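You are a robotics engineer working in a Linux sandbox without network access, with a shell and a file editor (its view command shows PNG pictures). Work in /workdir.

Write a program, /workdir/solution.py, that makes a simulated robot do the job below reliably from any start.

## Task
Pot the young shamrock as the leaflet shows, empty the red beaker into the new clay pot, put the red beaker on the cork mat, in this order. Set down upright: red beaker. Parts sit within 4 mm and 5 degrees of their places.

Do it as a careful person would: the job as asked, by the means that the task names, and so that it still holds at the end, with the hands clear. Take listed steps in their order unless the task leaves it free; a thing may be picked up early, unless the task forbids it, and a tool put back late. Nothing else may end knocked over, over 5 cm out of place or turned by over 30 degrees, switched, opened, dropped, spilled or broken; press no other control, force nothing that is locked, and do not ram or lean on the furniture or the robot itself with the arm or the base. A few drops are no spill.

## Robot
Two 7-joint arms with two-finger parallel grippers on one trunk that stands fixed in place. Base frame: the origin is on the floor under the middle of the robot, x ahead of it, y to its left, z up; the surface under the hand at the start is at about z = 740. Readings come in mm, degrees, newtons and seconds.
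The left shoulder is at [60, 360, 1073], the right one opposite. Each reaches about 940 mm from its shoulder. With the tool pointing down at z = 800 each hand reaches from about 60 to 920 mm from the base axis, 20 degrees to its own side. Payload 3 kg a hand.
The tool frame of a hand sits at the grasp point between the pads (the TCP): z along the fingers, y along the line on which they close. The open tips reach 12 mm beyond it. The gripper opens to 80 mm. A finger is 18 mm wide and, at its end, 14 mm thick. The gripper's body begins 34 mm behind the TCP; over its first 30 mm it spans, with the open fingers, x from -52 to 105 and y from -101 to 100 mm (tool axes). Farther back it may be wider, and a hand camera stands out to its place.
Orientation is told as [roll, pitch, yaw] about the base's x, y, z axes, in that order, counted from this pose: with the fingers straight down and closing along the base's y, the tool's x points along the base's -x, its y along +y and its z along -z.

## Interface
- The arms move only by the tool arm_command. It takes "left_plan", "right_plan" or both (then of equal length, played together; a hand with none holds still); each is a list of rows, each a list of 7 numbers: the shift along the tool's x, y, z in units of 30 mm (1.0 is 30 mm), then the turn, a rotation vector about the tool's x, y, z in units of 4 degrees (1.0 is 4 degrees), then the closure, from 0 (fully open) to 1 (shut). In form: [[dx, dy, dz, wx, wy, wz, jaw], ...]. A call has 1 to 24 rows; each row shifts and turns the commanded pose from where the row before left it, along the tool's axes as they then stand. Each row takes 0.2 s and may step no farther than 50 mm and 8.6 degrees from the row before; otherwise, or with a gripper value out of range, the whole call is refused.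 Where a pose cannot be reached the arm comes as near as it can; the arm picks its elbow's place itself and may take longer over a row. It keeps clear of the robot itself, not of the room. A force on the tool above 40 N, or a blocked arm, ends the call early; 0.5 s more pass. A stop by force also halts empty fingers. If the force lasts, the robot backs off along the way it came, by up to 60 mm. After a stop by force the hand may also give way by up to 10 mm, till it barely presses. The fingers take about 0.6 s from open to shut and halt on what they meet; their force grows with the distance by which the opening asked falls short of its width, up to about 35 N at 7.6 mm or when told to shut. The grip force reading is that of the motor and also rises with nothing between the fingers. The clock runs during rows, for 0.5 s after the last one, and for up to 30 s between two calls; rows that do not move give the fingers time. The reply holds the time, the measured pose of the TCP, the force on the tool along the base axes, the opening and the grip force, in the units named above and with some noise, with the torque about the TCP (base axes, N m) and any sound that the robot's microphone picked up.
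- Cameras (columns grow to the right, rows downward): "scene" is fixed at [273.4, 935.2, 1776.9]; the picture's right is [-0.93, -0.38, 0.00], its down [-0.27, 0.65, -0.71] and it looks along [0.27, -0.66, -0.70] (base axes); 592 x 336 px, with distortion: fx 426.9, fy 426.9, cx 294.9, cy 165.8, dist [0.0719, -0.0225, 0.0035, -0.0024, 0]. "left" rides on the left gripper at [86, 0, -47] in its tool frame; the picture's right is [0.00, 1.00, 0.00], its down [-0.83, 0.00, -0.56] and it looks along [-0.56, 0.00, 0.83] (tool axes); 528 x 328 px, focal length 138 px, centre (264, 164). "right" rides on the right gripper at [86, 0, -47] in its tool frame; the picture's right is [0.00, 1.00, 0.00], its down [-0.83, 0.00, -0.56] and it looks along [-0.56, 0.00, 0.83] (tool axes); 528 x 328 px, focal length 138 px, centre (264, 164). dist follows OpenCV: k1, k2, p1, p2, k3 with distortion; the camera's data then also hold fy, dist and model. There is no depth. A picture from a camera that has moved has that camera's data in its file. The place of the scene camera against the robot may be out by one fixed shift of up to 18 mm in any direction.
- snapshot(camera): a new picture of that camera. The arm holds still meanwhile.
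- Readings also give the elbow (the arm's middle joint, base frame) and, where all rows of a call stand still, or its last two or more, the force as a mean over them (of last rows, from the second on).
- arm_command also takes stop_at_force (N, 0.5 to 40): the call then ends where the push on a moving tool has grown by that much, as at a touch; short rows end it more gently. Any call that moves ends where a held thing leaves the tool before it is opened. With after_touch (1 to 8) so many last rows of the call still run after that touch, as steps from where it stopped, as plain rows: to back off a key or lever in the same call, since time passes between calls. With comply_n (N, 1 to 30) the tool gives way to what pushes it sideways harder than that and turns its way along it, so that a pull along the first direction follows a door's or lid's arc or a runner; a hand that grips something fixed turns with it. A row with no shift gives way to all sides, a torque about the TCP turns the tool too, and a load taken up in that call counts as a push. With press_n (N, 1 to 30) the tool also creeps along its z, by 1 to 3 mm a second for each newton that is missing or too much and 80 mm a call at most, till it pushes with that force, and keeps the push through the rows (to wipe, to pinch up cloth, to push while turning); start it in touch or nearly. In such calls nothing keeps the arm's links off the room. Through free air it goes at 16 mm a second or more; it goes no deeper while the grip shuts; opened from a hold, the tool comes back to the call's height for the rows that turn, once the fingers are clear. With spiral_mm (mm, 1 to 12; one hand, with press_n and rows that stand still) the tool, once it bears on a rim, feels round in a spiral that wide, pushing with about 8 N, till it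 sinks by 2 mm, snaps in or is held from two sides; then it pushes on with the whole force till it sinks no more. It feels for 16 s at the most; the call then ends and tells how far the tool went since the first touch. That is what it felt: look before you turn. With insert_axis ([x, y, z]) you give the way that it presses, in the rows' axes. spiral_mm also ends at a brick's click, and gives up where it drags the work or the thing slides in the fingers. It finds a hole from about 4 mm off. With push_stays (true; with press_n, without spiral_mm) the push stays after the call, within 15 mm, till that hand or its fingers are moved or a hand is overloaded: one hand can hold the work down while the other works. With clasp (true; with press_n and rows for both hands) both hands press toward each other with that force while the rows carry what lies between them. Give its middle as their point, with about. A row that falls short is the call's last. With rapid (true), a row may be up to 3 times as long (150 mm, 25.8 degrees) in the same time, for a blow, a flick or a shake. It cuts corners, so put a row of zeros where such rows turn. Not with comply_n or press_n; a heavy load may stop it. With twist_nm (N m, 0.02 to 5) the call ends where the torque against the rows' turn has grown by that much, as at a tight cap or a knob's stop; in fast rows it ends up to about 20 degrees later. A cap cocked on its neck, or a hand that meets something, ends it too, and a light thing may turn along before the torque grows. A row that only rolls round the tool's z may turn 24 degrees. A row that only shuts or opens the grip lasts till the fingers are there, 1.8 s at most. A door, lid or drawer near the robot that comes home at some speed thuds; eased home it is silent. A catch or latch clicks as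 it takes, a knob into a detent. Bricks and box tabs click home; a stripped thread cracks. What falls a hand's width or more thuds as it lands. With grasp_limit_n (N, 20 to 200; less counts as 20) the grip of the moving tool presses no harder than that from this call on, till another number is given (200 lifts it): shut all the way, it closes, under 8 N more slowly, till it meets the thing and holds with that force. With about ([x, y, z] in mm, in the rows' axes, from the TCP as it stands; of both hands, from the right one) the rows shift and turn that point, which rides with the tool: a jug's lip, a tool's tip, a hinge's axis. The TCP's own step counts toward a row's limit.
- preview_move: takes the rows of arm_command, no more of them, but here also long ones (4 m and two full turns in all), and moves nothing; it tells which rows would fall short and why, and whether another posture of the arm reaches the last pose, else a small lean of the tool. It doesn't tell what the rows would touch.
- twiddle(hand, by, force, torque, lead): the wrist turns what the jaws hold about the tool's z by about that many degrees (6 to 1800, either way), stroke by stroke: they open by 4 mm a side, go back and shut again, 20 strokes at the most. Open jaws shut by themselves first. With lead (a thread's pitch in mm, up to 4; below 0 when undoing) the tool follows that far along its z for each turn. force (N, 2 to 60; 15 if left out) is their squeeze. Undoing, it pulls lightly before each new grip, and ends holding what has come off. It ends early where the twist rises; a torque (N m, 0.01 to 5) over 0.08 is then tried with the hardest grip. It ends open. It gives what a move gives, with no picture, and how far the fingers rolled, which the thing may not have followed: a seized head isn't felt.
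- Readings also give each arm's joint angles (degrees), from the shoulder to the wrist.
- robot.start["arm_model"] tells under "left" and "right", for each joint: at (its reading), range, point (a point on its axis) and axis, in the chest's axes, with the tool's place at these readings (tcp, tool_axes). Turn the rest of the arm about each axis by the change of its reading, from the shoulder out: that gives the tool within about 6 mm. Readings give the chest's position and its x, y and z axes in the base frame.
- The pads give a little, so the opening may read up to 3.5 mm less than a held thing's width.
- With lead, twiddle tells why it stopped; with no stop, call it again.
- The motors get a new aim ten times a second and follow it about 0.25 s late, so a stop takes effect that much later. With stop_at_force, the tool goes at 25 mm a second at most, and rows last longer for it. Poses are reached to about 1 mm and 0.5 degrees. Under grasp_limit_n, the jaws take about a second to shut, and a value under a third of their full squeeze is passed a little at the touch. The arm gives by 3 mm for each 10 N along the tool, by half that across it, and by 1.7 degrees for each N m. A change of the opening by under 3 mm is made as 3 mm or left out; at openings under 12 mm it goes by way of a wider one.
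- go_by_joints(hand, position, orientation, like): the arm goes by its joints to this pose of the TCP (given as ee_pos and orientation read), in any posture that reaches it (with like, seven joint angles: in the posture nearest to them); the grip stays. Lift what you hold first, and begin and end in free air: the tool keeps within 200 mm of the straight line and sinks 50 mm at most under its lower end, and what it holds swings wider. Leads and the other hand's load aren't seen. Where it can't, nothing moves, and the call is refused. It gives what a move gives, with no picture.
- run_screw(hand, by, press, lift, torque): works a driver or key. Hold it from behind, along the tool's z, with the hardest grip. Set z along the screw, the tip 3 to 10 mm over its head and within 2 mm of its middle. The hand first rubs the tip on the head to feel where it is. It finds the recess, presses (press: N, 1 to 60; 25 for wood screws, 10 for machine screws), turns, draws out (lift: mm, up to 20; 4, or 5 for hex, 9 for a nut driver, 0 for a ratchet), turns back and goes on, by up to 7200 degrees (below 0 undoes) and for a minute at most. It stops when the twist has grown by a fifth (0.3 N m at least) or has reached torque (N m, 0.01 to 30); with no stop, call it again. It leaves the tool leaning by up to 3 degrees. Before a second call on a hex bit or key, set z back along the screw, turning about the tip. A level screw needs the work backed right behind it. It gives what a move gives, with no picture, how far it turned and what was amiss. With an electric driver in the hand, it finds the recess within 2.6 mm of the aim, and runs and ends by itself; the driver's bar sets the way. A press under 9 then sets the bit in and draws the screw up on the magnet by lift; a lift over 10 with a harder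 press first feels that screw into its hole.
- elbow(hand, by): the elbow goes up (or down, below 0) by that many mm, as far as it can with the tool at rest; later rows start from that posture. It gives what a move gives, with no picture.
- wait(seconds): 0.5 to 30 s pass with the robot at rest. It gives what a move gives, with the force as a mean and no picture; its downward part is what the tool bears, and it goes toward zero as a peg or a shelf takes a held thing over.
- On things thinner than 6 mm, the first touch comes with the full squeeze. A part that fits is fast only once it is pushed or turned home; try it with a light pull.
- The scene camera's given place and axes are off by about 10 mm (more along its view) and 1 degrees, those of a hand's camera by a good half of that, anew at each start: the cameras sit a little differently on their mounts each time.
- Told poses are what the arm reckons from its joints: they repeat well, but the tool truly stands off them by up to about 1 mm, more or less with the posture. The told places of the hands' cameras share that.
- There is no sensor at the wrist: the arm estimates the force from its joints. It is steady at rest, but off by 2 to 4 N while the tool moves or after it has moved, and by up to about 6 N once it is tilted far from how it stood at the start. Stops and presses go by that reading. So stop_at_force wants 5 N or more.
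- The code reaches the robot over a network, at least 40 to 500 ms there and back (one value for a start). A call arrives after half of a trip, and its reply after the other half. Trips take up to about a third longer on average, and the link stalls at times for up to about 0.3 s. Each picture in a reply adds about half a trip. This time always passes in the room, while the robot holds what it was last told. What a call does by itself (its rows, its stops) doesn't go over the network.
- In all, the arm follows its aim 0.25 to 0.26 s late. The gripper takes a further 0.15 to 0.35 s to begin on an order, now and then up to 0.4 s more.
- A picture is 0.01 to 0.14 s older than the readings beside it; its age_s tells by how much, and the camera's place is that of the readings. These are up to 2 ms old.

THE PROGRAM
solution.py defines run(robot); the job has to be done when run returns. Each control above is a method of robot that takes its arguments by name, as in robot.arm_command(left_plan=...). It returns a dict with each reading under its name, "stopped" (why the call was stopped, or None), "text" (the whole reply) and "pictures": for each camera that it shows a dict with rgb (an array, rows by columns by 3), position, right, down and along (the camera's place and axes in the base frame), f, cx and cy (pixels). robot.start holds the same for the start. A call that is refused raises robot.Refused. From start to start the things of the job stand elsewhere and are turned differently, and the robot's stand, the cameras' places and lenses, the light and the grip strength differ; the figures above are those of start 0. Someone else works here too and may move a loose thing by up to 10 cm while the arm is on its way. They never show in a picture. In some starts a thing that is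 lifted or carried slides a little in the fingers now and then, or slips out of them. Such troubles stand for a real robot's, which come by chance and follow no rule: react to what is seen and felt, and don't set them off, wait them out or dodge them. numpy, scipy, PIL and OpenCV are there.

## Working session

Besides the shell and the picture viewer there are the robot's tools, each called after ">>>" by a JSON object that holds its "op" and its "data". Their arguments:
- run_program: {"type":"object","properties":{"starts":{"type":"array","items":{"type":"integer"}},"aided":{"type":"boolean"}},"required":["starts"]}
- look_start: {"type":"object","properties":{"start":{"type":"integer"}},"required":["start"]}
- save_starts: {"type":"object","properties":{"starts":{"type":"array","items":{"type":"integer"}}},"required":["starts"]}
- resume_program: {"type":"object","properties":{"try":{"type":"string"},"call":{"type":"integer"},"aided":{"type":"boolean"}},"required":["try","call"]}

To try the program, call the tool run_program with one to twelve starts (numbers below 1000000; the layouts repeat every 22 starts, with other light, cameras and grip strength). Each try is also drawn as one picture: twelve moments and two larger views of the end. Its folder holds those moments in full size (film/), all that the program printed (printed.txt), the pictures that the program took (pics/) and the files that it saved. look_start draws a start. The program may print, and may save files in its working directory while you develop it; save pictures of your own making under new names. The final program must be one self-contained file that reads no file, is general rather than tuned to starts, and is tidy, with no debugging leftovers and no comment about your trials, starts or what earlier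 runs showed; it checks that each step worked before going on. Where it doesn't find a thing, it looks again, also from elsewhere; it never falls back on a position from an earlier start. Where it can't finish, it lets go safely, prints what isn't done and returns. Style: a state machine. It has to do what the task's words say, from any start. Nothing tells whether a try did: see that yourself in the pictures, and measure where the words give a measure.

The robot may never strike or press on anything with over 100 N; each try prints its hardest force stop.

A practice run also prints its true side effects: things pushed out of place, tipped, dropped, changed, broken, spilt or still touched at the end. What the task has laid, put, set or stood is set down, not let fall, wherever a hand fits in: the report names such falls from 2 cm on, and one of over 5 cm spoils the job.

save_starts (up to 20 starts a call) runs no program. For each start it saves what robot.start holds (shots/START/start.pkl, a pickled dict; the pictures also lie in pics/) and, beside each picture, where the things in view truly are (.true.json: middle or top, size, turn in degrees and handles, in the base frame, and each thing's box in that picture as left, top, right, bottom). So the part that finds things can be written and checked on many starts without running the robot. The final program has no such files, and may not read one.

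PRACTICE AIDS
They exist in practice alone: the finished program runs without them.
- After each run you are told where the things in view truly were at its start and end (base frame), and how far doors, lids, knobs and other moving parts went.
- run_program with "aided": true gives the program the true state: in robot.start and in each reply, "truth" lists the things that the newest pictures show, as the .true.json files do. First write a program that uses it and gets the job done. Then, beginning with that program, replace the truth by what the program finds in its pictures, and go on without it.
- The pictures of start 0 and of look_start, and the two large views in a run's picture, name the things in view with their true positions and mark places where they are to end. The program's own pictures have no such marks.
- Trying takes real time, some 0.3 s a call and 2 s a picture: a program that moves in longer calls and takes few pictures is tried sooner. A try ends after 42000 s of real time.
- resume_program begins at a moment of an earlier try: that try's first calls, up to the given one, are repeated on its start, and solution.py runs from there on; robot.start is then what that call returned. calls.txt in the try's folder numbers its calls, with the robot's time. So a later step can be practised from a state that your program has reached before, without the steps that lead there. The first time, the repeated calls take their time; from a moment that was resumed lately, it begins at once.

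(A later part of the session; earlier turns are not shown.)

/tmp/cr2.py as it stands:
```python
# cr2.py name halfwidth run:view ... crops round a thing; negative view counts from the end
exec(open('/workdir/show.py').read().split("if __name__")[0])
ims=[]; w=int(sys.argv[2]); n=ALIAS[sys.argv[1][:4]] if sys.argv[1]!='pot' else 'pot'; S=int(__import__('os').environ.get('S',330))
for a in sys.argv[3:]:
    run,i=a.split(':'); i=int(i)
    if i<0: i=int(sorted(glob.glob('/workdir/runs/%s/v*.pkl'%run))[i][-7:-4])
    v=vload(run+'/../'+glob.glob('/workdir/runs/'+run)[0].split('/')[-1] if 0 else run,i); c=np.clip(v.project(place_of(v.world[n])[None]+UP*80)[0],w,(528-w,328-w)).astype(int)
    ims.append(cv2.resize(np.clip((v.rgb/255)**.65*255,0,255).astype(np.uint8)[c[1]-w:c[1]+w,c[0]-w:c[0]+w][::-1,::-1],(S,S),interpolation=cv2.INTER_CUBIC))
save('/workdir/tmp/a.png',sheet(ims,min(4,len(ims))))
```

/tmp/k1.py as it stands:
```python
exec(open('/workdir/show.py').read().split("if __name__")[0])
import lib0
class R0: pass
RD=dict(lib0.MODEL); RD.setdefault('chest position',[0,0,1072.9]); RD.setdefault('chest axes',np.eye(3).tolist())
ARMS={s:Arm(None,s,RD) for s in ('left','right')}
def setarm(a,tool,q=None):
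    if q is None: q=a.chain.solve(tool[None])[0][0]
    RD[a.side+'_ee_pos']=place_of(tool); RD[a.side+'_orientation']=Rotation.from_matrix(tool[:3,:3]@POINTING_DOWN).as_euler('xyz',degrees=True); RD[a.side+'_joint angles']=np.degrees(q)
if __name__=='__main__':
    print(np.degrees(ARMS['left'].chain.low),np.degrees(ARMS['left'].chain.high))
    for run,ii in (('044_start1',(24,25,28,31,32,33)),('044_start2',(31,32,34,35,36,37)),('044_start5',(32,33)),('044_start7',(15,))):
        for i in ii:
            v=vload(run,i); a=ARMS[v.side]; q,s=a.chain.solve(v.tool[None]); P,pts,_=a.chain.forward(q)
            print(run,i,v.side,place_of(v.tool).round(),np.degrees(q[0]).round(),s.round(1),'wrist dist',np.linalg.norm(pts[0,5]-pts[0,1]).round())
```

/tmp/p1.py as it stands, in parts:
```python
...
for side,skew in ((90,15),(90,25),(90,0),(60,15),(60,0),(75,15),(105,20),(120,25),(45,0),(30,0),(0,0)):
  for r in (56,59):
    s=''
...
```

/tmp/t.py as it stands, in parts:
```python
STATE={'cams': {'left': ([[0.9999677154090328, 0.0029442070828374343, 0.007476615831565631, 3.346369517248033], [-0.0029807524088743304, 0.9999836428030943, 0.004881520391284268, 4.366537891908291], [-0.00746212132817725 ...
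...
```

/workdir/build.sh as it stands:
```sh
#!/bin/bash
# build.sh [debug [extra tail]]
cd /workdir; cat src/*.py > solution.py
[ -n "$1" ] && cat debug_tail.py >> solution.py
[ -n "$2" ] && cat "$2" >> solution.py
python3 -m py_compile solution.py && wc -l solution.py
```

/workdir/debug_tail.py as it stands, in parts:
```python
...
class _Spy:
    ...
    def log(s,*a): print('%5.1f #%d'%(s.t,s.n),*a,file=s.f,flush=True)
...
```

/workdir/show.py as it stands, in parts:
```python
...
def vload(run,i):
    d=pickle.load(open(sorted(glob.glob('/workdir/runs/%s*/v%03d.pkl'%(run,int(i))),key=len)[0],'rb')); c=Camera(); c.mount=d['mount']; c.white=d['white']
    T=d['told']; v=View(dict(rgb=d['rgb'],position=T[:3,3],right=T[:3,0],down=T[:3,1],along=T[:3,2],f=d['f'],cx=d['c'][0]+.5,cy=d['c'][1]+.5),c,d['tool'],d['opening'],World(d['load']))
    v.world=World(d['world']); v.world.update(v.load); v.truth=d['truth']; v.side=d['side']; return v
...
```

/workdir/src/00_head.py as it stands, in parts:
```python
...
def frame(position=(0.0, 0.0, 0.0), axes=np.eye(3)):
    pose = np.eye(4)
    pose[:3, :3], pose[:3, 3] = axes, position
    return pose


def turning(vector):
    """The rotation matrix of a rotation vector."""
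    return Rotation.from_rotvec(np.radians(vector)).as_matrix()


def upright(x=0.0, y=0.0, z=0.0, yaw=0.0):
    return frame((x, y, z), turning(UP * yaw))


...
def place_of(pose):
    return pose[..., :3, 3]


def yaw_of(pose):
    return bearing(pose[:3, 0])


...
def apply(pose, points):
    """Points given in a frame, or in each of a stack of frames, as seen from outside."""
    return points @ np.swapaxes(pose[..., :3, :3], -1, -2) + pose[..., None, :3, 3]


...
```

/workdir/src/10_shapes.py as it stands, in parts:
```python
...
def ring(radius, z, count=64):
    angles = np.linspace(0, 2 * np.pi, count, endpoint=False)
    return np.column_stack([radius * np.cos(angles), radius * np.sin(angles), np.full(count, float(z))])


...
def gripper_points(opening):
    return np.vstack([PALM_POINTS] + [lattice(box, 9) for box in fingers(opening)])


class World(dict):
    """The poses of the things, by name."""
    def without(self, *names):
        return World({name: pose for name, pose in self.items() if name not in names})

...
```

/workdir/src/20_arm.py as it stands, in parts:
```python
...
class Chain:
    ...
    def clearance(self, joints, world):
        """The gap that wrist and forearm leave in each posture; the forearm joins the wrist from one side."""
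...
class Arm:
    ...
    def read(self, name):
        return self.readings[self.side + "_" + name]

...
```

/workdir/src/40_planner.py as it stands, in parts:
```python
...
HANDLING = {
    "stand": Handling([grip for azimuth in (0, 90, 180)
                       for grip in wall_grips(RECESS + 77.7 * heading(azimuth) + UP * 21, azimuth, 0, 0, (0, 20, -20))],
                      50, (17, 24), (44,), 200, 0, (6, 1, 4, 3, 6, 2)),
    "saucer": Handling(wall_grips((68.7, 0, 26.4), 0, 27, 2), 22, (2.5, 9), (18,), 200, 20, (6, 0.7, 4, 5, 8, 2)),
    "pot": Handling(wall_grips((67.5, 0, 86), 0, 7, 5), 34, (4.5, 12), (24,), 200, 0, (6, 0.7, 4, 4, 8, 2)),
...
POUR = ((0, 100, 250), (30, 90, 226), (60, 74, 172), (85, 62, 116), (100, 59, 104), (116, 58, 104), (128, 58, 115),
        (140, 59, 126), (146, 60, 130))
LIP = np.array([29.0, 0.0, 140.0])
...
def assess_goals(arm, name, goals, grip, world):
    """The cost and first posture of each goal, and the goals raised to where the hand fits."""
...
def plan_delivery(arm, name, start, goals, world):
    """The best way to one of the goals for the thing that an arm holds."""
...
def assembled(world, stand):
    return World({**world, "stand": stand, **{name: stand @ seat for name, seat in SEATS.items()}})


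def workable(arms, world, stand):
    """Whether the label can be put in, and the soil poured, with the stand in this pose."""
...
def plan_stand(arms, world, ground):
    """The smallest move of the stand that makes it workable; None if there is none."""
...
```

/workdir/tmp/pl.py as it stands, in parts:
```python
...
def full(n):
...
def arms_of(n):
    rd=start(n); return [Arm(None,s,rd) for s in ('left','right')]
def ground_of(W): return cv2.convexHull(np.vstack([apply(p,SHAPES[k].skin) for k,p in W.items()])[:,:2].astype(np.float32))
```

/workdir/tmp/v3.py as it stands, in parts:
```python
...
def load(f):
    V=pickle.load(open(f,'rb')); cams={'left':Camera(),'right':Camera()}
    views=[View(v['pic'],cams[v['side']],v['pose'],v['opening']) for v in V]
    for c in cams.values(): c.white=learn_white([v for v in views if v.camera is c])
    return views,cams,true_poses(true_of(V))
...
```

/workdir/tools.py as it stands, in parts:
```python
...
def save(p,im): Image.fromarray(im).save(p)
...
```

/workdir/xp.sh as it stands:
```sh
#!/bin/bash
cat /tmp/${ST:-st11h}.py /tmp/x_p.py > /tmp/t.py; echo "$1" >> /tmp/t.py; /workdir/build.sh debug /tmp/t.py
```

>>> {"op": "resume_program", "data": {"try": "053_start11", "call": 217, "aided": true}}

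```text
start 11: the program ran to its end; ended at 448 s after 20 calls; force stops 0; side effects: rp beaker tipped; rp beaker is still touched; picture: runs/055_start11/film.png
truly, at the start (base frame, mm): wooden pot stand middle [816.0, -64.0, 750.0], turned -80.0 degrees; yellow name label middle [618.0, -166.0, 769.0], turned -115.0 degrees; glazed saucer middle [624.0, 147.0, 753.0], turned -173.0 degrees; new clay pot middle [834.0, 158.0, 783.0], turned -66.0 degrees; drainage disc middle [648.0, 360.0, 746.0], turned -155.0 degrees; coir disc middle [553.0, 382.0, 747.0], turned 111.0 degrees; young shamrock middle [774.0, -291.0, 763.0], turned 130.0 degrees; red beaker middle [779.0, -395.0, 810.0], turned 159.0 degrees; cork mat top [638.0, -369.0, 745.0], turned -94.0 degrees; second young leaf tuft middle [753.0, -309.0, 834.0], turned to 0.0 degrees (shut -45.0, open 60.0); first young leaf tuft middle [750.0, -274.0, 830.0], turned to 0.0 degrees (shut -45.0, open 60.0); third young leaf tuft middle [784.0, -315.0, 838.0], turned to 0.0 degrees (shut -45.0, open 60.0); fifth young leaf tuft middle [782.0, -265.0, 834.0], turned to 0.0 degrees (shut -45.0, open 60.0); fourth young leaf tuft middle [801.0, -290.0, 836.0], turned to 0.0 degrees (shut -45.0, open 60.0); cork mat middle [638.0, -369.0, 743.0], turned -94.0 degrees; little label block middle [618.0, -166.0, 750.0], turned -115.0 degrees
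truly, at the end (base frame, mm): wooden pot stand middle [816.0, -64.0, 750.0], turned -80.0 degrees; yellow name label middle [730.0, -79.0, 769.0], turned -80.0 degrees; glazed saucer middle [832.0, -62.0, 759.0], turned 168.0 degrees; new clay pot middle [832.0, -63.0, 795.0], turned -89.0 degrees; drainage disc middle [832.0, -61.0, 765.0], turned 65.0 degrees; coir disc middle [832.0, -63.0, 777.0], turned -44.0 degrees; young shamrock middle [820.0, -48.0, 807.0], turned 136.0 degrees; red beaker middle [777.0, -45.0, 1055.0], turned -147.0 degrees; cork mat top [638.0, -369.0, 745.0], turned -94.0 degrees; second young leaf tuft middle [801.0, -68.0, 878.0], turned to -0.4 degrees (shut -45.0, open 60.0); third young leaf tuft middle [832.0, -70.0, 883.0], turned to -0.6 degrees (shut -45.0, open 60.0); first young leaf tuft middle [794.0, -34.0, 874.0], turned to -0.3 degrees (shut -45.0, open 60.0); fifth young leaf tuft middle [824.0, -22.0, 878.0], turned to -0.5 degrees (shut -45.0, open 60.0); fourth young leaf tuft middle [846.0, -44.0, 879.0], turned to 0.1 degrees (shut -45.0, open 60.0); little label block middle [618.0, -166.0, 750.0], turned -115.0 degrees; leaflet middle [1066.0, -54.0, 873.0], turned -84.0 degrees
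truly, parts that move: second young leaf tuft turns from -45 (shut) to 60 (open) degrees: 0 at the start, -0.6 to 0 on the way, -0.4 at the end; first young leaf tuft turns from -45 (shut) to 60 (open) degrees: 0 at the start, -0.5 to 0 on the way, -0.3 at the end; third young leaf tuft turns from -45 (shut) to 60 (open) degrees: 0 at the start, -0.6 to 0 on the way, -0.6 at the end; fifth young leaf tuft turns from -45 (shut) to 60 (open) degrees: 0 at the start, -0.5 to 0 on the way, -0.5 at the end; fourth young leaf tuft turns from -45 (shut) to 60 (open) degrees: 0 at the start, 0 to 0.1 on the way, 0.1 at the end
```

```bash
cd /workdir && grep -hE "POURED|STOP|TEXT|PLANT" runs/055_start11/log.txt | cut -c1-200
```

```text
407.2 #3 POURED plant-rel [325, 325]
438.3 #13 PLANT 50:0,0,0 100:0,0,0 116:0,0,0 128:0,0,0 140:0,0,0 146:0,0,0 73:0,0,0 0:0,0,0
```

View /workdir/tmp/a.png

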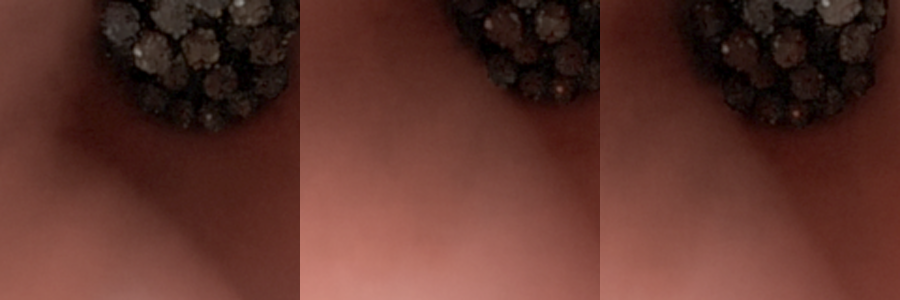

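```bash
cd /workdir && echo "STATE['side']='right'" >> /tmp/st11h.py && ./xp.sh "AZ=TUFT; OUT=3"
```

```text
1651 solution.py
```

>>> {"op": "resume_program", "data": {"try": "053_start11", "call": 217}}

```text
start 11: the program ran to its end; ended at 394 s after 0 calls; force stops 0; side effects: rp beaker is still touched; picture: runs/056_start11/film.png
truly, at the start (base frame, mm): wooden pot stand middle [816.0, -64.0, 750.0], turned -80.0 degrees; yellow name label middle [618.0, -166.0, 769.0], turned -115.0 degrees; glazed saucer middle [624.0, 147.0, 753.0], turned -173.0 degrees; new clay pot middle [834.0, 158.0, 783.0], turned -66.0 degrees; drainage disc middle [648.0, 360.0, 746.0], turned -155.0 degrees; coir disc middle [553.0, 382.0, 747.0], turned 111.0 degrees; young shamrock middle [774.0, -291.0, 763.0], turned 130.0 degrees; red beaker middle [779.0, -395.0, 810.0], turned 159.0 degrees; cork mat top [638.0, -369.0, 745.0], turned -94.0 degrees; second young leaf tuft middle [753.0, -309.0, 834.0], turned to 0.0 degrees (shut -45.0, open 60.0); first young leaf tuft middle [750.0, -274.0, 830.0], turned to 0.0 degrees (shut -45.0, open 60.0); third young leaf tuft middle [784.0, -315.0, 838.0], turned to 0.0 degrees (shut -45.0, open 60.0); fifth young leaf tuft middle [782.0, -265.0, 834.0], turned to 0.0 degrees (shut -45.0, open 60.0); fourth young leaf tuft middle [801.0, -290.0, 836.0], turned to 0.0 degrees (shut -45.0, open 60.0); cork mat middle [638.0, -369.0, 743.0], turned -94.0 degrees; little label block middle [618.0, -166.0, 750.0], turned -115.0 degrees
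truly, at the end (base frame, mm): wooden pot stand middle [816.0, -64.0, 750.0], turned -80.0 degrees; yellow name label middle [730.0, -79.0, 769.0], turned -80.0 degrees; glazed saucer middle [832.0, -62.0, 759.0], turned 168.0 degrees; new clay pot middle [832.0, -63.0, 795.0], turned -89.0 degrees; young shamrock middle [831.0, -62.0, 807.0], turned 155.0 degrees; red beaker middle [892.0, -175.0, 931.0], turned 168.0 degrees; cork mat top [638.0, -369.0, 745.0], turned -94.0 degrees; second young leaf tuft middle [819.0, -86.0, 878.0], turned to -0.6 degrees (shut -45.0, open 60.0); fourth young leaf tuft middle [854.0, -49.0, 880.0], turned to 0.0 degrees (shut -45.0, open 60.0); first young leaf tuft middle [802.0, -57.0, 874.0], turned to -0.5 degrees (shut -45.0, open 60.0); fifth young leaf tuft middle [826.0, -35.0, 878.0], turned to -0.5 degrees (shut -45.0, open 60.0); leaflet middle [1066.0, -54.0, 873.0], turned -84.0 degrees; little label block middle [618.0, -166.0, 750.0], turned -115.0 degrees; cork mat middle [638.0, -369.0, 743.0], turned -94.0 degrees
truly, parts that move: second young leaf tuft turns from -45 (shut) to 60 (open) degrees: 0 at the start, -0.6 to 0 on the way, -0.6 at the end; first young leaf tuft turns from -45 (shut) to 60 (open) degrees: 0 at the start, -0.5 to 0 on the way, -0.5 at the end; third young leaf tuft turns from -45 (shut) to 60 (open) degrees: 0 at the start, 0 to 0 on the way, 0 at the end; fifth young leaf tuft turns from -45 (shut) to 60 (open) degrees: 0 at the start, -0.5 to 0 on the way, -0.5 at the end; fourth young leaf tuft turns from -45 (shut) to 60 (open) degrees: 0 at the start, 0 to 0 on the way, 0 at the end
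n go
    job.delivery=plan_delivery(arm,'beaker',arm.pose@job.held,goals,job.world); arm.follow(job.delivery.path@inverse(job.held))
                                                                                           ^^^^^^^^^^^^^^^^^
AttributeError: 'NoneType' object has no attribute 'path'
```

```bash
cd /workdir && grep -hE "POURED|STOP|TEXT|Trace|Error" runs/056_start11/log.txt | cut -c1-200; cat runs/056_start11/printed.txt | tail -3; ls runs/056_start11/*.pkl | tr '\n' ' '; S=330 python3 /tmp/cr2.py pot 80 056_start11:-2 056_start11:-1
```

```text
393.4 #0 Traceback (most recent call last):
AttributeError: 'NoneType' object has no attribute 'path'
                                                                                           ^^^^^^^^^^^^^^^^^
AttributeError: 'NoneType' object has no attribute 'path'
ls: cannot access 'runs/056_start11/*.pkl': No such file or directory
Traceback (most recent call last):
  File "/tmp/cr2.py", line 6, in <module>
    if i<0: i=int(sorted(glob.glob('/workdir/runs/%s/v*.pkl'%run))[i][-7:-4])
                  ~~~~~~~~~~~~~~~~~~~~~~~~~~~~~~~~~~~~~~~~~~~~~~~~^^^
IndexError: list index out of range
```

View /workdir/tmp/a.png

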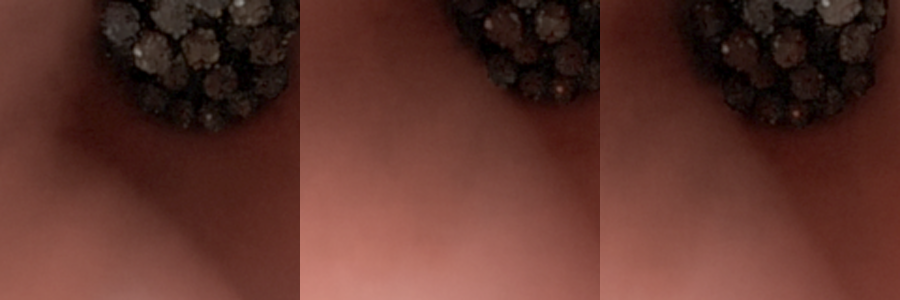

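```bash
cd /workdir && cat > /tmp/p2.py <<'E'
exec(open('/tmp/pl.py').read())
W=assembled(World(),upright(800,0,740,0)); W=W.without('label'); pot=W['pot']; grip=HANDLING['beaker'].grips[0].tool
hand=apply(grip,gripper_points(58)); sk=np.vstack([ring(r,z,48) for r,z in ((29.4,139.7),(27,139.7),(29,125),(28.5,110))])
def P(pot,t,r,h,side,skew): return pot@upright(-r,0,h,-skew*np.sign(side))@frame(axes=turning((0,t,0)))@upright(*-LIP,side)
for side in (15,30,45,60,75,90,105):
    print(side,[(skew,int(min(W.clearance(T,sk).min(),25)),int(W.clearance(T,hand).min())) for skew in (5,10,15,20,25,30) for T in [np.array([P(pot,t,r,h,side,skew) for t,r,h in POUR])]])
for n in range(22):
    W=full(n); arms=arms_of(n); G=ground_of(W)
    if not workable(arms,W,W['stand']): W['stand']=plan_stand(arms,W,G).goals[0,0]
    D=assembled(W,W['stand']).without('beaker'); pot=frame(place_of(D['pot'])); s=''
    for arm in arms:
        goals=np.array([[P(pot@upright(yaw=az+180),t,r,h,side,15) for t,r,h in POUR] for az in range(0,360,15) for side in (90,-90,75,-75,60,-60)])
        c=assess_goals(arm,'beaker',goals,grip,D)[0].reshape(24,3,2)
        s+=' '+''.join('.+-#'[int(np.isfinite(x[:,0]).any())+2*int(np.isfinite(x[:,1]).any())] for x in c)
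    print('%2d'%n,place_of(pot)[:2].round(),s,flush=True)
E
timeout 550 python3 /tmp/p2.py
```

```text
15 [(5, 6, -4), (10, 5, -3), (15, 4, -1), (20, 2, 1), (25, 0, 5), (30, -1, 9)]
30 [(5, 6, -2), (10, 5, 0), (15, 4, 3), (20, 2, 7), (25, 0, 12), (30, -1, 16)]
45 [(5, 6, 1), (10, 5, 4), (15, 4, 8), (20, 2, 13), (25, 0, 17), (30, -1, 21)]
60 [(5, 6, 4), (10, 5, 8), (15, 4, 12), (20, 2, 17), (25, 0, 21), (30, -1, 25)]
75 [(5, 6, 5), (10, 5, 9), (15, 4, 13), (20, 2, 17), (25, 0, 21), (30, -1, 25)]
90 [(5, 6, 3), (10, 5, 8), (15, 4, 12), (20, 2, 14), (25, 0, 14), (30, -1, 14)]
105 [(5, 6, -1), (10, 5, 2), (15, 4, 2), (20, 2, 2), (25, 0, 5), (30, -1, 5)]
 0 [814. -67.]  ....+..+++.............. ......+......----...-...
 1 [831. -57.]  ....+..+++.............. ..............---...-...
 2 [785.  48.]  ...++..+++++......-..... .......+.....+----..--..
 3 [757.  20.]  ...++.++++++......-..... .............------.--..
 4 [691.  49.]  .++++.+++++++.....--.... ......+......#----..---.
 5 [841. -78.]  .......+++.............. ............+----...-...
 6 [ 778. -144.]  .......+++.-............ .....+......#----..---..
 7 [806.  19.]  ...++..++++............. .......+.....+----..-...
 8 [660. -74.]  .+++...+++++......-..... ....++.....-------..----
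 9 [609.  25.]  +++++..++++#++.....--... -....++.....------..----
10 [816. -96.]  ....+..+++.............. ......+.....+----...-...
11 [832. -61.]  ....+..+++.............. ............+----...-...
12 [702.  50.]  ..+++.+++++++.....--.... ......+......#----..---.
13 [ 821. -169.]  ......+++............... .....+......------.--...
14 [782. -46.]  ...++..++++-.....-...... ......+......-----..--..
15 [827. -87.]  .......+++.............. ......+.....+----...-...
16 [ 804. -124.]  ....+..+++.............. ......+.....+----..---..
17 [785. -23.]  ....+..++++......-...... ......+......-----..--..
18 [ 826. -258.]  ........................ .....+......----.-.--...
19 [767.  46.]  ...++.++++++......-..... .......+.....+----..--..
20 [722.  32.]  ..+++.+++++++.....-..... ......+......------.---.
21 [780. -71.]  ...++..++++-............ ......+......----...--..
```

```bash
cd /workdir && ./xp.sh "AZ=(88,85,82,30); OUT=3"; cat > xr.sh <<'E'
#!/bin/bash
# newest run: log lines and after-views
cd /workdir; d=$(ls runs | tail -1); grep -hE "POURED|STOP|TEXT|Error" runs/$d/log.txt | cut -c1-160; S=${S:-300} python3 /tmp/cr2.py pot ${1:-85} $d:-2 $d:-1
E
chmod +x xr.sh
```

```text
1651 solution.py
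```

>>> {"op": "resume_program", "data": {"try": "053_start11", "call": 217}}

```text
start 11: the program ran to its end; ended at 394 s after 0 calls; force stops 0; side effects: rp beaker is still touched; picture: runs/057_start11/film.png
truly, at the start (base frame, mm): wooden pot stand middle [816.0, -64.0, 750.0], turned -80.0 degrees; yellow name label middle [618.0, -166.0, 769.0], turned -115.0 degrees; glazed saucer middle [624.0, 147.0, 753.0], turned -173.0 degrees; new clay pot middle [834.0, 158.0, 783.0], turned -66.0 degrees; drainage disc middle [648.0, 360.0, 746.0], turned -155.0 degrees; coir disc middle [553.0, 382.0, 747.0], turned 111.0 degrees; young shamrock middle [774.0, -291.0, 763.0], turned 130.0 degrees; red beaker middle [779.0, -395.0, 810.0], turned 159.0 degrees; cork mat top [638.0, -369.0, 745.0], turned -94.0 degrees; second young leaf tuft middle [753.0, -309.0, 834.0], turned to 0.0 degrees (shut -45.0, open 60.0); first young leaf tuft middle [750.0, -274.0, 830.0], turned to 0.0 degrees (shut -45.0, open 60.0); third young leaf tuft middle [784.0, -315.0, 838.0], turned to 0.0 degrees (shut -45.0, open 60.0); fifth young leaf tuft middle [782.0, -265.0, 834.0], turned to 0.0 degrees (shut -45.0, open 60.0); fourth young leaf tuft middle [801.0, -290.0, 836.0], turned to 0.0 degrees (shut -45.0, open 60.0); cork mat middle [638.0, -369.0, 743.0], turned -94.0 degrees; little label block middle [618.0, -166.0, 750.0], turned -115.0 degrees
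truly, at the end (base frame, mm): wooden pot stand middle [816.0, -64.0, 750.0], turned -80.0 degrees; yellow name label middle [730.0, -79.0, 769.0], turned -80.0 degrees; glazed saucer middle [832.0, -62.0, 759.0], turned 168.0 degrees; new clay pot middle [832.0, -63.0, 795.0], turned -89.0 degrees; young shamrock middle [831.0, -62.0, 807.0], turned 155.0 degrees; red beaker middle [892.0, -175.0, 931.0], turned 168.0 degrees; cork mat top [638.0, -369.0, 745.0], turned -94.0 degrees; second young leaf tuft middle [819.0, -86.0, 878.0], turned to -0.6 degrees (shut -45.0, open 60.0); fourth young leaf tuft middle [854.0, -49.0, 880.0], turned to 0.0 degrees (shut -45.0, open 60.0); first young leaf tuft middle [802.0, -57.0, 874.0], turned to -0.5 degrees (shut -45.0, open 60.0); fifth young leaf tuft middle [826.0, -35.0, 878.0], turned to -0.5 degrees (shut -45.0, open 60.0); leaflet middle [1066.0, -54.0, 873.0], turned -84.0 degrees; little label block middle [618.0, -166.0, 750.0], turned -115.0 degrees; cork mat middle [638.0, -369.0, 743.0], turned -94.0 degrees
truly, parts that move: second young leaf tuft turns from -45 (shut) to 60 (open) degrees: 0 at the start, -0.6 to 0 on the way, -0.6 at the end; first young leaf tuft turns from -45 (shut) to 60 (open) degrees: 0 at the start, -0.5 to 0 on the way, -0.5 at the end; third young leaf tuft turns from -45 (shut) to 60 (open) degrees: 0 at the start, 0 to 0 on the way, 0 at the end; fifth young leaf tuft turns from -45 (shut) to 60 (open) degrees: 0 at the start, -0.5 to 0 on the way, -0.5 at the end; fourth young leaf tuft turns from -45 (shut) to 60 (open) degrees: 0 at the start, 0 to 0 on the way, 0 at the end
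n go
    job.delivery=plan_delivery(arm,'beaker',arm.pose@job.held,goals,job.world); arm.follow(job.delivery.path@inverse(job.held))
                                                                                           ^^^^^^^^^^^^^^^^^
AttributeError: 'NoneType' object has no attribute 'path'
```

```bash
cd /workdir && ./xr.sh
```

```text
AttributeError: 'NoneType' object has no attribute 'path'Traceback (most recent call last):
  File "/tmp/cr2.py", line 6, in <module>
    if i<0: i=int(sorted(glob.glob('/workdir/runs/%s/v*.pkl'%run))[i][-7:-4])
                  ~~~~~~~~~~~~~~~~~~~~~~~~~~~~~~~~~~~~~~~~~~~~~~~~^^^
IndexError: list index out of range
```

View /workdir/tmp/a.png

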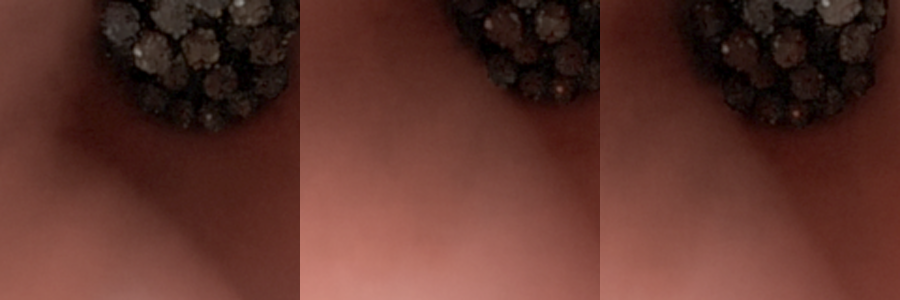

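```bash
cd /workdir && cat > /tmp/p3.py <<'E'
__name__='x'
exec(open('/tmp/k1.py').read())
run,i=sys.argv[1:3]
v=vload(run,i); d=pickle.load(open(sorted(glob.glob('runs/%s/v%03d.pkl'%(run,int(i))))[0],'rb')); a=ARMS[v.side]; setarm(a,v.tool,d['joints']); a.closure=1.0
print(v.side,np.degrees(d['joints']).round(),'plant yaw',yaw_of(v.world['shamrock']).round())
pot=frame(place_of(v.world['pot'])); s=''
for az in range(0,360,15):
    ok=[side for side in (90,-90,60,-60) if plan_delivery(a,'beaker',v.load['beaker'],np.array([[pot@upright(yaw=az+180)@upright(-r,0,h,-15*np.sign(side))@frame(axes=turning((0,t,0)))@upright(*-LIP,side) for t,r,h in POUR]]),v.world)]
    if ok: s+=' %d:%s'%(az,ok)
print(s)
E
python3 /tmp/p3.py 053_start11 10;  python3 /tmp/p3.py 053_start11 9; python3 /tmp/p3.py 052_start8 117; python3 /tmp/p3.py 052_start12 70
```

```text
right [  0.  55.  11.  75. 129.  42.  30.] plant yaw 155.0
 285:[-90] 300:[-90]
right [-17.  48.   6. 104. 131.  64.  17.] plant yaw 155.0
 285:[-90] 300:[-90]
right [-13.  46.   8. 110. 107.  72.  21.] plant yaw 42.0
 300:[-90] 315:[-90, -60] 330:[-90, -60] 345:[-90]
right [-10.  49.   2. 102. 120.  69.  24.] plant yaw 16.0
 300:[-90] 315:[-90] 330:[-90]
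```

```bash
cd /workdir && S=330 python3 /tmp/cr2.py pot 62 053_start11:-3 053_start11:-2 052_start8:-2 052_start8:-1 052_start10:-2 052_start12:-1 052_start13:-2 052_start13:-1
```

```text
(no output)
```

View /workdir/tmp/a.png

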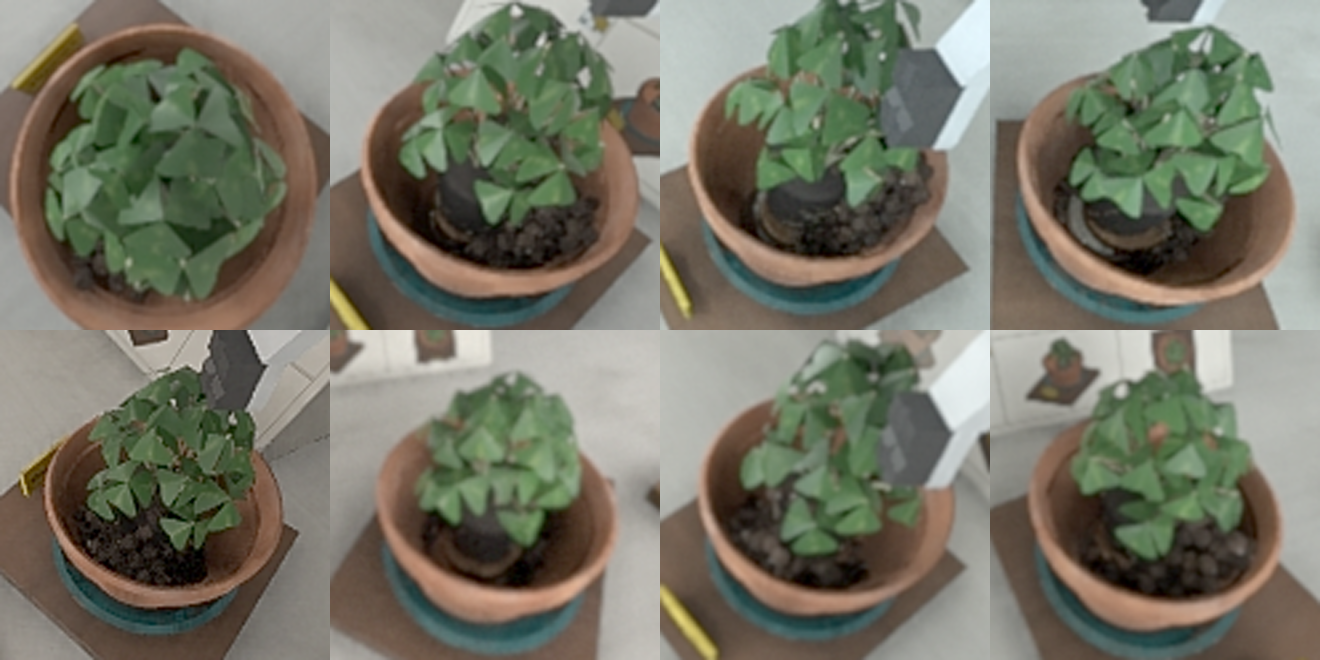

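```bash
cd /workdir && grep -n "weigh_up v11[78]" runs/052_start8/log.txt | cut -c1-110; python3 mkresume.py 052_start8 118 soil > /tmp/st8h.py; python3 - <<'E'
import pickle,numpy as np
d=pickle.load(open('/workdir/runs/052_start8/v118.pkl','rb'))
open('/tmp/st8h.py','a').write('\nHELD=%r\n'%(np.linalg.inv(d['tool'])@d['load']['beaker']).tolist()+'''
for _k in ('pot','shamrock'):
    for _i in (0,1): STATE['world'][_k][_i][3]=STATE['truth'][_k]['centre'][_i]
''')
print(d['side'],d['truth']['pot']['centre'],d['truth']['shamrock']['centre'],d['truth']['shamrock']['yaw'])
E
python3 /tmp/p3.py 052_start8 118; ST=st8h ./xp.sh "AZ=(285,)"
```

```text
211:522.9 #344 weigh_up v117 True o52.7 priore(-0.8,-0.8,-0.2) s0.90/145 e(-0.5,0.0,0.5) 
213:525.7 #346 weigh_up v118 True o52.7 priore(-0.2,0.1,0.1 t0/1) s0.90/146 e(0.0,0.4,0.0 t1/1) 
right [657.0, -70.0, 795.0] [659.0, -69.0, 807.0] 42.0
right [ -7.  39.  14. 106. 115.  61.  28.] plant yaw 42.0
 300:[-90] 315:[-90, -60] 330:[-90, -60] 345:[-90]
1653 solution.py
```

>>> {"op": "resume_program", "data": {"try": "052_start8", "call": 346}}

```text
start 8: the program ran to its end; ended at 568 s after 18 calls; force stops 0; side effects: rp beaker is still touched; something was spilt; picture: runs/058_start8/film.png
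truly, at the start (base frame, mm): wooden pot stand middle [644.0, -73.0, 750.0], turned -92.0 degrees; yellow name label middle [609.0, -264.0, 769.0], turned -98.0 degrees; glazed saucer middle [855.0, 298.0, 753.0], turned -52.0 degrees; new clay pot middle [633.0, 181.0, 783.0], turned 176.0 degrees; drainage disc middle [805.0, 76.0, 746.0], turned 131.0 degrees; coir disc middle [857.0, -25.0, 747.0], turned -115.0 degrees; young shamrock middle [901.0, -130.0, 763.0], turned -116.0 degrees; red beaker middle [705.0, -257.0, 810.0], turned -72.0 degrees; cork mat top [732.0, -480.0, 745.0], turned -73.0 degrees; little label block middle [609.0, -264.0, 750.0], turned -98.0 degrees
truly, at the end (base frame, mm): wooden pot stand middle [644.0, -73.0, 750.0], turned -92.0 degrees; yellow name label middle [556.0, -71.0, 769.0], turned -92.0 degrees; glazed saucer middle [659.0, -74.0, 759.0], turned -111.0 degrees; new clay pot middle [657.0, -70.0, 795.0], turned 173.0 degrees; young shamrock middle [658.0, -68.0, 807.0], turned 42.0 degrees; red beaker middle [556.0, -264.0, 932.0], turned -59.0 degrees; cork mat top [732.0, -480.0, 745.0], turned -73.0 degrees; little label block middle [609.0, -264.0, 750.0], turned -98.0 degrees; third young leaf tuft middle [635.0, -79.0, 882.0], turned to 0.0 degrees (shut -45.0, open 60.0); second young leaf tuft middle [640.0, -48.0, 878.0], turned to -0.6 degrees (shut -45.0, open 60.0); fourth young leaf tuft middle [661.0, -95.0, 879.0], turned to -0.1 degrees (shut -45.0, open 60.0); first young leaf tuft middle [674.0, -44.0, 874.0], turned to -0.5 degrees (shut -45.0, open 60.0); fifth young leaf tuft middle [685.0, -75.0, 878.0], turned to -0.6 degrees (shut -45.0, open 60.0); cork mat middle [732.0, -480.0,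 743.0], turned -73.0 degrees
truly, parts that move: fourth young leaf tuft turns from -45 (shut) to 60 (open) degrees: 0 at the start, -30.4 to 0 on the way, -0.1 at the end; fifth young leaf tuft turns from -45 (shut) to 60 (open) degrees: 0 at the start, -33 to 0.3 on the way, -0.6 at the end; third young leaf tuft turns from -45 (shut) to 60 (open) degrees: 0 at the start, 0 to 7.4 on the way, 0 at the end; first young leaf tuft turns from -45 (shut) to 60 (open) degrees: 0 at the start, -18.2 to 0 on the way, -0.5 at the end; second young leaf tuft turns from -45 (shut) to 60 (open) degrees: 0 at the start, -18.7 to 0 on the way, -0.6 at the end
```

```bash
cd /workdir && ./xr.sh
```

```text
527.2 #1 POURED plant-rel [285, 285]
```

View /workdir/tmp/a.png

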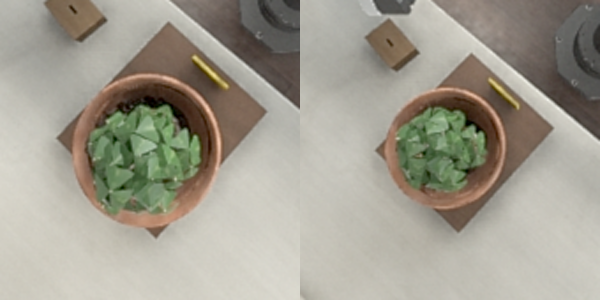

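```bash
cd /workdir && ls runs/058_start8 runs/058_start8/film | tr '\n' ' '; python3 show.py 058_start8 2: 3: 4: cols=2 2>&1 | tail -1
```

```text
runs/058_start8: calls.txt film film.png log.txt pics printed.txt solution.py v001.pkl v002.pkl v003.pkl v004.pkl  runs/058_start8/film: 00_0s.png 01_26s.png 02_64s.png 03_91s.png 04_115s.png 05_148s.png 06_194s.png 07_248s.png 08_311s.png 09_389s.png 10_480s.png 11_568s.png 
```

View /workdir/tmp/a.png

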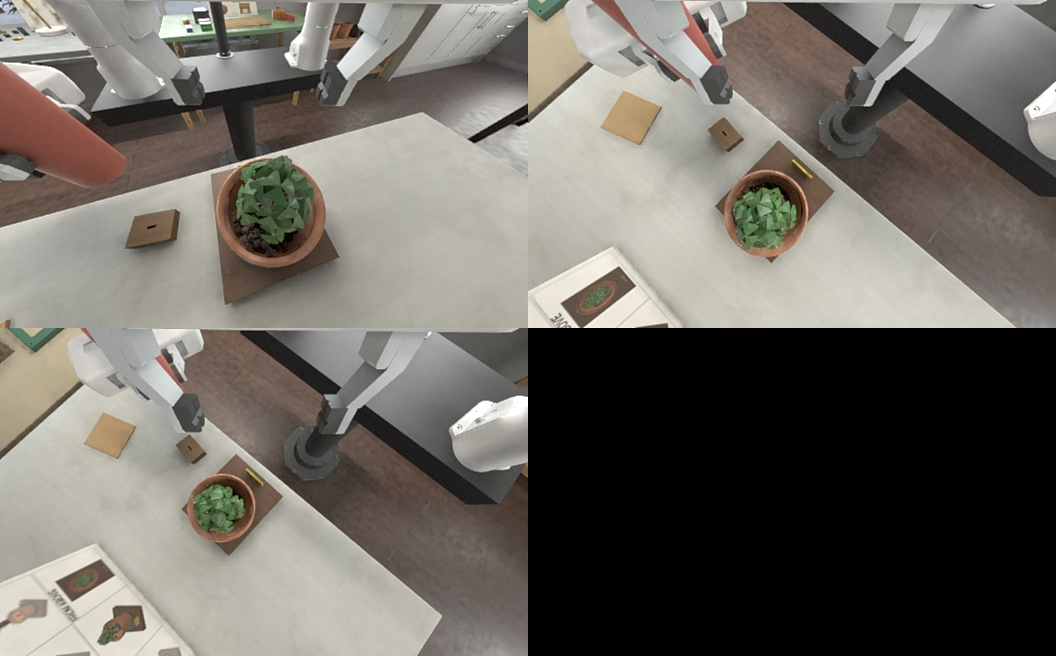

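```bash
cd /workdir && cp solution.py /tmp/keep.py && printf 'def run(robot):\n    robot.wait(seconds=1)\n' > solution.py
```

```text
(no output)
```

>>> {"op": "resume_program", "data": {"try": "052_start8", "call": 346}}

```text
start 8: the program ran to its end; ended at 527 s after 1 calls; force stops 0; side effects: rp beaker is still touched; picture: runs/059_start8/film.png
truly, at the start (base frame, mm): wooden pot stand middle [644.0, -73.0, 750.0], turned -92.0 degrees; yellow name label middle [609.0, -264.0, 769.0], turned -98.0 degrees; glazed saucer middle [855.0, 298.0, 753.0], turned -52.0 degrees; new clay pot middle [633.0, 181.0, 783.0], turned 176.0 degrees; drainage disc middle [805.0, 76.0, 746.0], turned 131.0 degrees; coir disc middle [857.0, -25.0, 747.0], turned -115.0 degrees; young shamrock middle [901.0, -130.0, 763.0], turned -116.0 degrees; red beaker middle [705.0, -257.0, 810.0], turned -72.0 degrees; cork mat top [732.0, -480.0, 745.0], turned -73.0 degrees; little label block middle [609.0, -264.0, 750.0], turned -98.0 degrees
truly, at the end (base frame, mm): wooden pot stand middle [644.0, -73.0, 750.0], turned -92.0 degrees; yellow name label middle [556.0, -71.0, 769.0], turned -92.0 degrees; glazed saucer middle [659.0, -74.0, 759.0], turned -111.0 degrees; new clay pot middle [657.0, -70.0, 795.0], turned 173.0 degrees; young shamrock middle [659.0, -69.0, 807.0], turned 42.0 degrees; red beaker middle [752.0, -162.0, 931.0], turned -73.0 degrees; cork mat top [732.0, -480.0, 745.0], turned -73.0 degrees; fifth young leaf tuft middle [685.0, -75.0, 878.0], turned to -0.5 degrees (shut -45.0, open 60.0); fourth young leaf tuft middle [662.0, -95.0, 880.0], turned to -0.1 degrees (shut -45.0, open 60.0); third young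 leaf tuft middle [636.0, -80.0, 882.0], turned to 0.0 degrees (shut -45.0, open 60.0); first young leaf tuft middle [675.0, -44.0, 874.0], turned to -0.6 degrees (shut -45.0, open 60.0); second young leaf tuft middle [641.0, -49.0, 878.0], turned to -0.6 degrees (shut -45.0, open 60.0); little label block middle [609.0, -264.0, 750.0], turned -98.0 degrees; leaflet middle [1070.0, -76.0, 873.0], turned -93.0 degrees; cork mat middle [732.0, -480.0, 743.0], turned -73.0 degrees
truly, parts that move: fifth young leaf tuft turns from -45 (shut) to 60 (open) degrees: -0.5 at the start, -0.5 to -0.5 on the way, -0.5 at the end; fourth young leaf tuft turns from -45 (shut) to 60 (open) degrees: -0.1 at the start, -0.1 to -0.1 on the way, -0.1 at the end; third young leaf tuft turns from -45 (shut) to 60 (open) degrees: 0 at the start, 0 to 0 on the way, 0 at the end; first young leaf tuft turns from -45 (shut) to 60 (open) degrees: -0.6 at the start, -0.6 to -0.6 on the way, -0.6 at the end; second young leaf tuft turns from -45 (shut) to 60 (open) degrees: -0.6 at the start, -0.6 to -0.6 on the way, -0.6 at the end
```

```bash
cd /workdir && python3 - <<'E'
import cv2,glob,numpy as np
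im=cv2.imread('runs/058_start8/film.png'); print(im.shape, cv2.imread('runs/058_start8/film/11_568s.png').shape)
exec(open('show.py').read().split("if __name__")[0])
v=vload('058_start8',2); a=cv2.resize(np.clip((v.rgb/255)**.6*255,0,255).astype(np.uint8)[::-1,::-1][140:320,170:370],None,fx=3.2,fy=3.2,interpolation=cv2.INTER_CUBIC)
b=cv2.imread('runs/058_start8/film/11_568s.png')[...,::-1]; b=cv2.resize(b,None,fx=a.shape[0]/b.shape[0],fy=a.shape[0]/b.shape[0])
save('tmp/a.png',np.hstack([a,b[:a.shape[0]]]))
E
```

```text
(1000, 1280, 3) (400, 640, 3)
```

View /workdir/tmp/a.png

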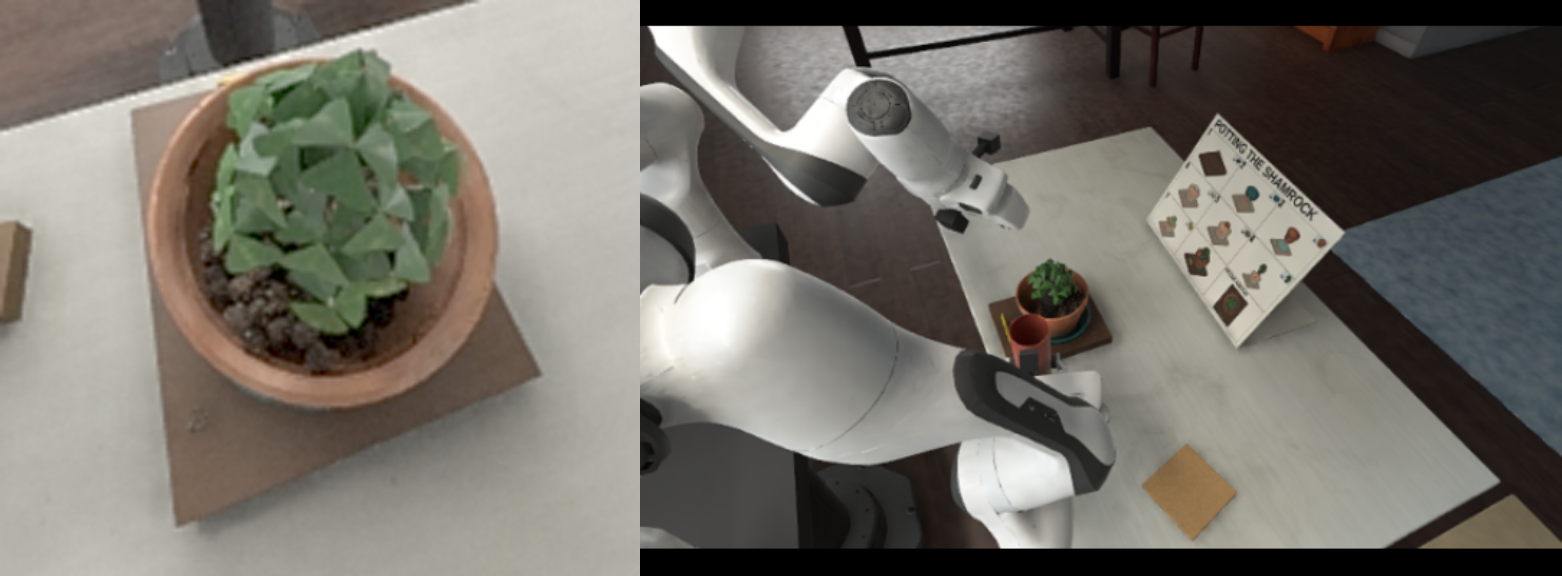

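```bash
cd /workdir; sed -i 's/^for side,skew in .*/for side,skew in ((90,5),(90,10),(90,15),(60,10),(60,15)):/; s/for r in (56,59)/for r in (61,63,65)/' /tmp/p1.py; python3 /tmp/p1.py
```

```text
90 5 61   88/ 86  88/ 97  88/109  97/114 105/118 112/123 120/124 127/128
90 5 63   89/ 86  89/ 95  89/101  95/107 104/112 111/118 118/122 126/127
90 5 65   89/ 86  89/ 91  89/100  92/105 102/111 109/116 117/121 124/125
90 10 61   88/ 86  88/ 91  89/ 95  99/ 99 106/103 113/106 120/110 127/113
90 10 63   89/ 86  89/ 91  89/ 95  96/ 99 105/103 112/106 119/110 126/113
90 10 65   89/ 86  89/ 91  89/ 95  93/ 99 103/103 110/106 118/110 125/113
90 15 61   88/ 86  88/ 91  95/ 95 100/ 98 109/102 115/106 122/109 128/113
90 15 63   89/ 86  89/ 91  91/ 95  98/ 98 107/102 113/106 120/109 127/113
90 15 65   89/ 86  89/ 91  89/ 95  95/ 98 104/102 112/106 119/109 126/113
60 10 61   88/ 86  88/ 86  89/ 92  99/ 98 106/104 113/111 120/117 127/124
60 10 63   89/ 86  89/ 86  89/ 91  96/ 98 105/104 112/110 119/117 126/125
60 10 65   89/ 86  89/ 86  89/ 90  93/ 97 103/104 110/110 118/118 125/125
60 15 61   88/ 86  88/ 86  95/ 86 100/ 90 109/ 96 115/102 122/109 128/116
60 15 63   89/ 86  89/ 86  91/ 86  98/ 89 107/ 95 113/102 120/108 127/116
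60 15 65   89/ 86  89/ 86  89/ 86  95/ 89 104/ 95 112/102 119/108 126/116
```

```bash
cd /workdir && python3 - <<'E'
s=open('/tmp/x_p.py').read()
s=s.replace("-15*np.sign(side)","-SKEW*np.sign(side)")
s+='''SKEW=15
def low(r=63,a=0,dz=0): return [(0,104,250,-a),(30,94,226,-a),(60,78,172,-a),(85,r+3,112,-a),(104,r,92+dz,-a),(116,r,96+dz,-.7*a),(122,r,99+dz,-.2*a),(128,r,106+dz,.3*a),(134,r,113+dz,.8*a),(140,r,120+dz,a),(144,r,125+dz,a)]
'''
open('/tmp/x_p.py','w').write(s)
E
ST=st8h ./xp.sh "AZ=(285,); TAB=low(); SKEW=11; TURN=.6"
```

```text
1655 solution.py
```

>>> {"op": "resume_program", "data": {"try": "052_start8", "call": 346}}

```text
start 8: the program ran to its end; ended at 575 s after 20 calls; force stops 0; side effects: spilled 5 ml or g; rp beaker is still touched; something was spilt; picture: runs/060_start8/film.png
truly, at the start (base frame, mm): wooden pot stand middle [644.0, -73.0, 750.0], turned -92.0 degrees; yellow name label middle [609.0, -264.0, 769.0], turned -98.0 degrees; glazed saucer middle [855.0, 298.0, 753.0], turned -52.0 degrees; new clay pot middle [633.0, 181.0, 783.0], turned 176.0 degrees; drainage disc middle [805.0, 76.0, 746.0], turned 131.0 degrees; coir disc middle [857.0, -25.0, 747.0], turned -115.0 degrees; young shamrock middle [901.0, -130.0, 763.0], turned -116.0 degrees; red beaker middle [705.0, -257.0, 810.0], turned -72.0 degrees; cork mat top [732.0, -480.0, 745.0], turned -73.0 degrees; little label block middle [609.0, -264.0, 750.0], turned -98.0 degrees
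truly, at the end (base frame, mm): wooden pot stand middle [644.0, -73.0, 750.0], turned -92.0 degrees; yellow name label middle [556.0, -71.0, 769.0], turned -92.0 degrees; glazed saucer middle [659.0, -74.0, 759.0], turned -111.0 degrees; new clay pot middle [657.0, -70.0, 795.0], turned 173.0 degrees; young shamrock middle [658.0, -68.0, 807.0], turned 42.0 degrees; red beaker middle [559.0, -268.0, 933.0], turned -63.0 degrees; cork mat top [732.0, -480.0, 745.0], turned -73.0 degrees; little label block middle [609.0, -264.0, 750.0], turned -98.0 degrees; third young leaf tuft middle [635.0, -79.0, 882.0], turned to 0.0 degrees (shut -45.0, open 60.0); second young leaf tuft middle [640.0, -48.0, 878.0], turned to -0.6 degrees (shut -45.0, open 60.0); fourth young leaf tuft middle [661.0, -95.0, 879.0], turned to -0.1 degrees (shut -45.0, open 60.0); first young leaf tuft middle [674.0, -44.0, 874.0], turned to -0.6 degrees (shut -45.0, open 60.0); fifth young leaf tuft middle [684.0, -74.0, 878.0], turned to -0.7 degrees (shut -45.0, open 60.0); cork mat middle [732.0, -480.0, 743.0], turned -73.0 degrees
truly, parts that move: fifth young leaf tuft turns from -45 (shut) to 60 (open) degrees: -0.5 at the start, -3.7 to -0.4 on the way, -0.7 at the end; fourth young leaf tuft turns from -45 (shut) to 60 (open) degrees: -0.1 at the start, -0.1 to -0.1 on the way, -0.1 at the end; third young leaf tuft turns from -45 (shut) to 60 (open) degrees: 0 at the start, 0 to 0 on the way, 0 at the end; first young leaf tuft turns from -45 (shut) to 60 (open) degrees: -0.6 at the start, -0.6 to -0.6 on the way, -0.6 at the end; second young leaf tuft turns from -45 (shut) to 60 (open) degrees: -0.6 at the start, -0.6 to -0.6 on the way, -0.6 at the end
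```

```bash
cd /workdir && sed -i 's/\$d:-2 \$d:-1/$d:-3/' xr.sh && S=400 ./xr.sh 75
```

```text
527.2 #1 POURED plant-rel [285, 285]
```

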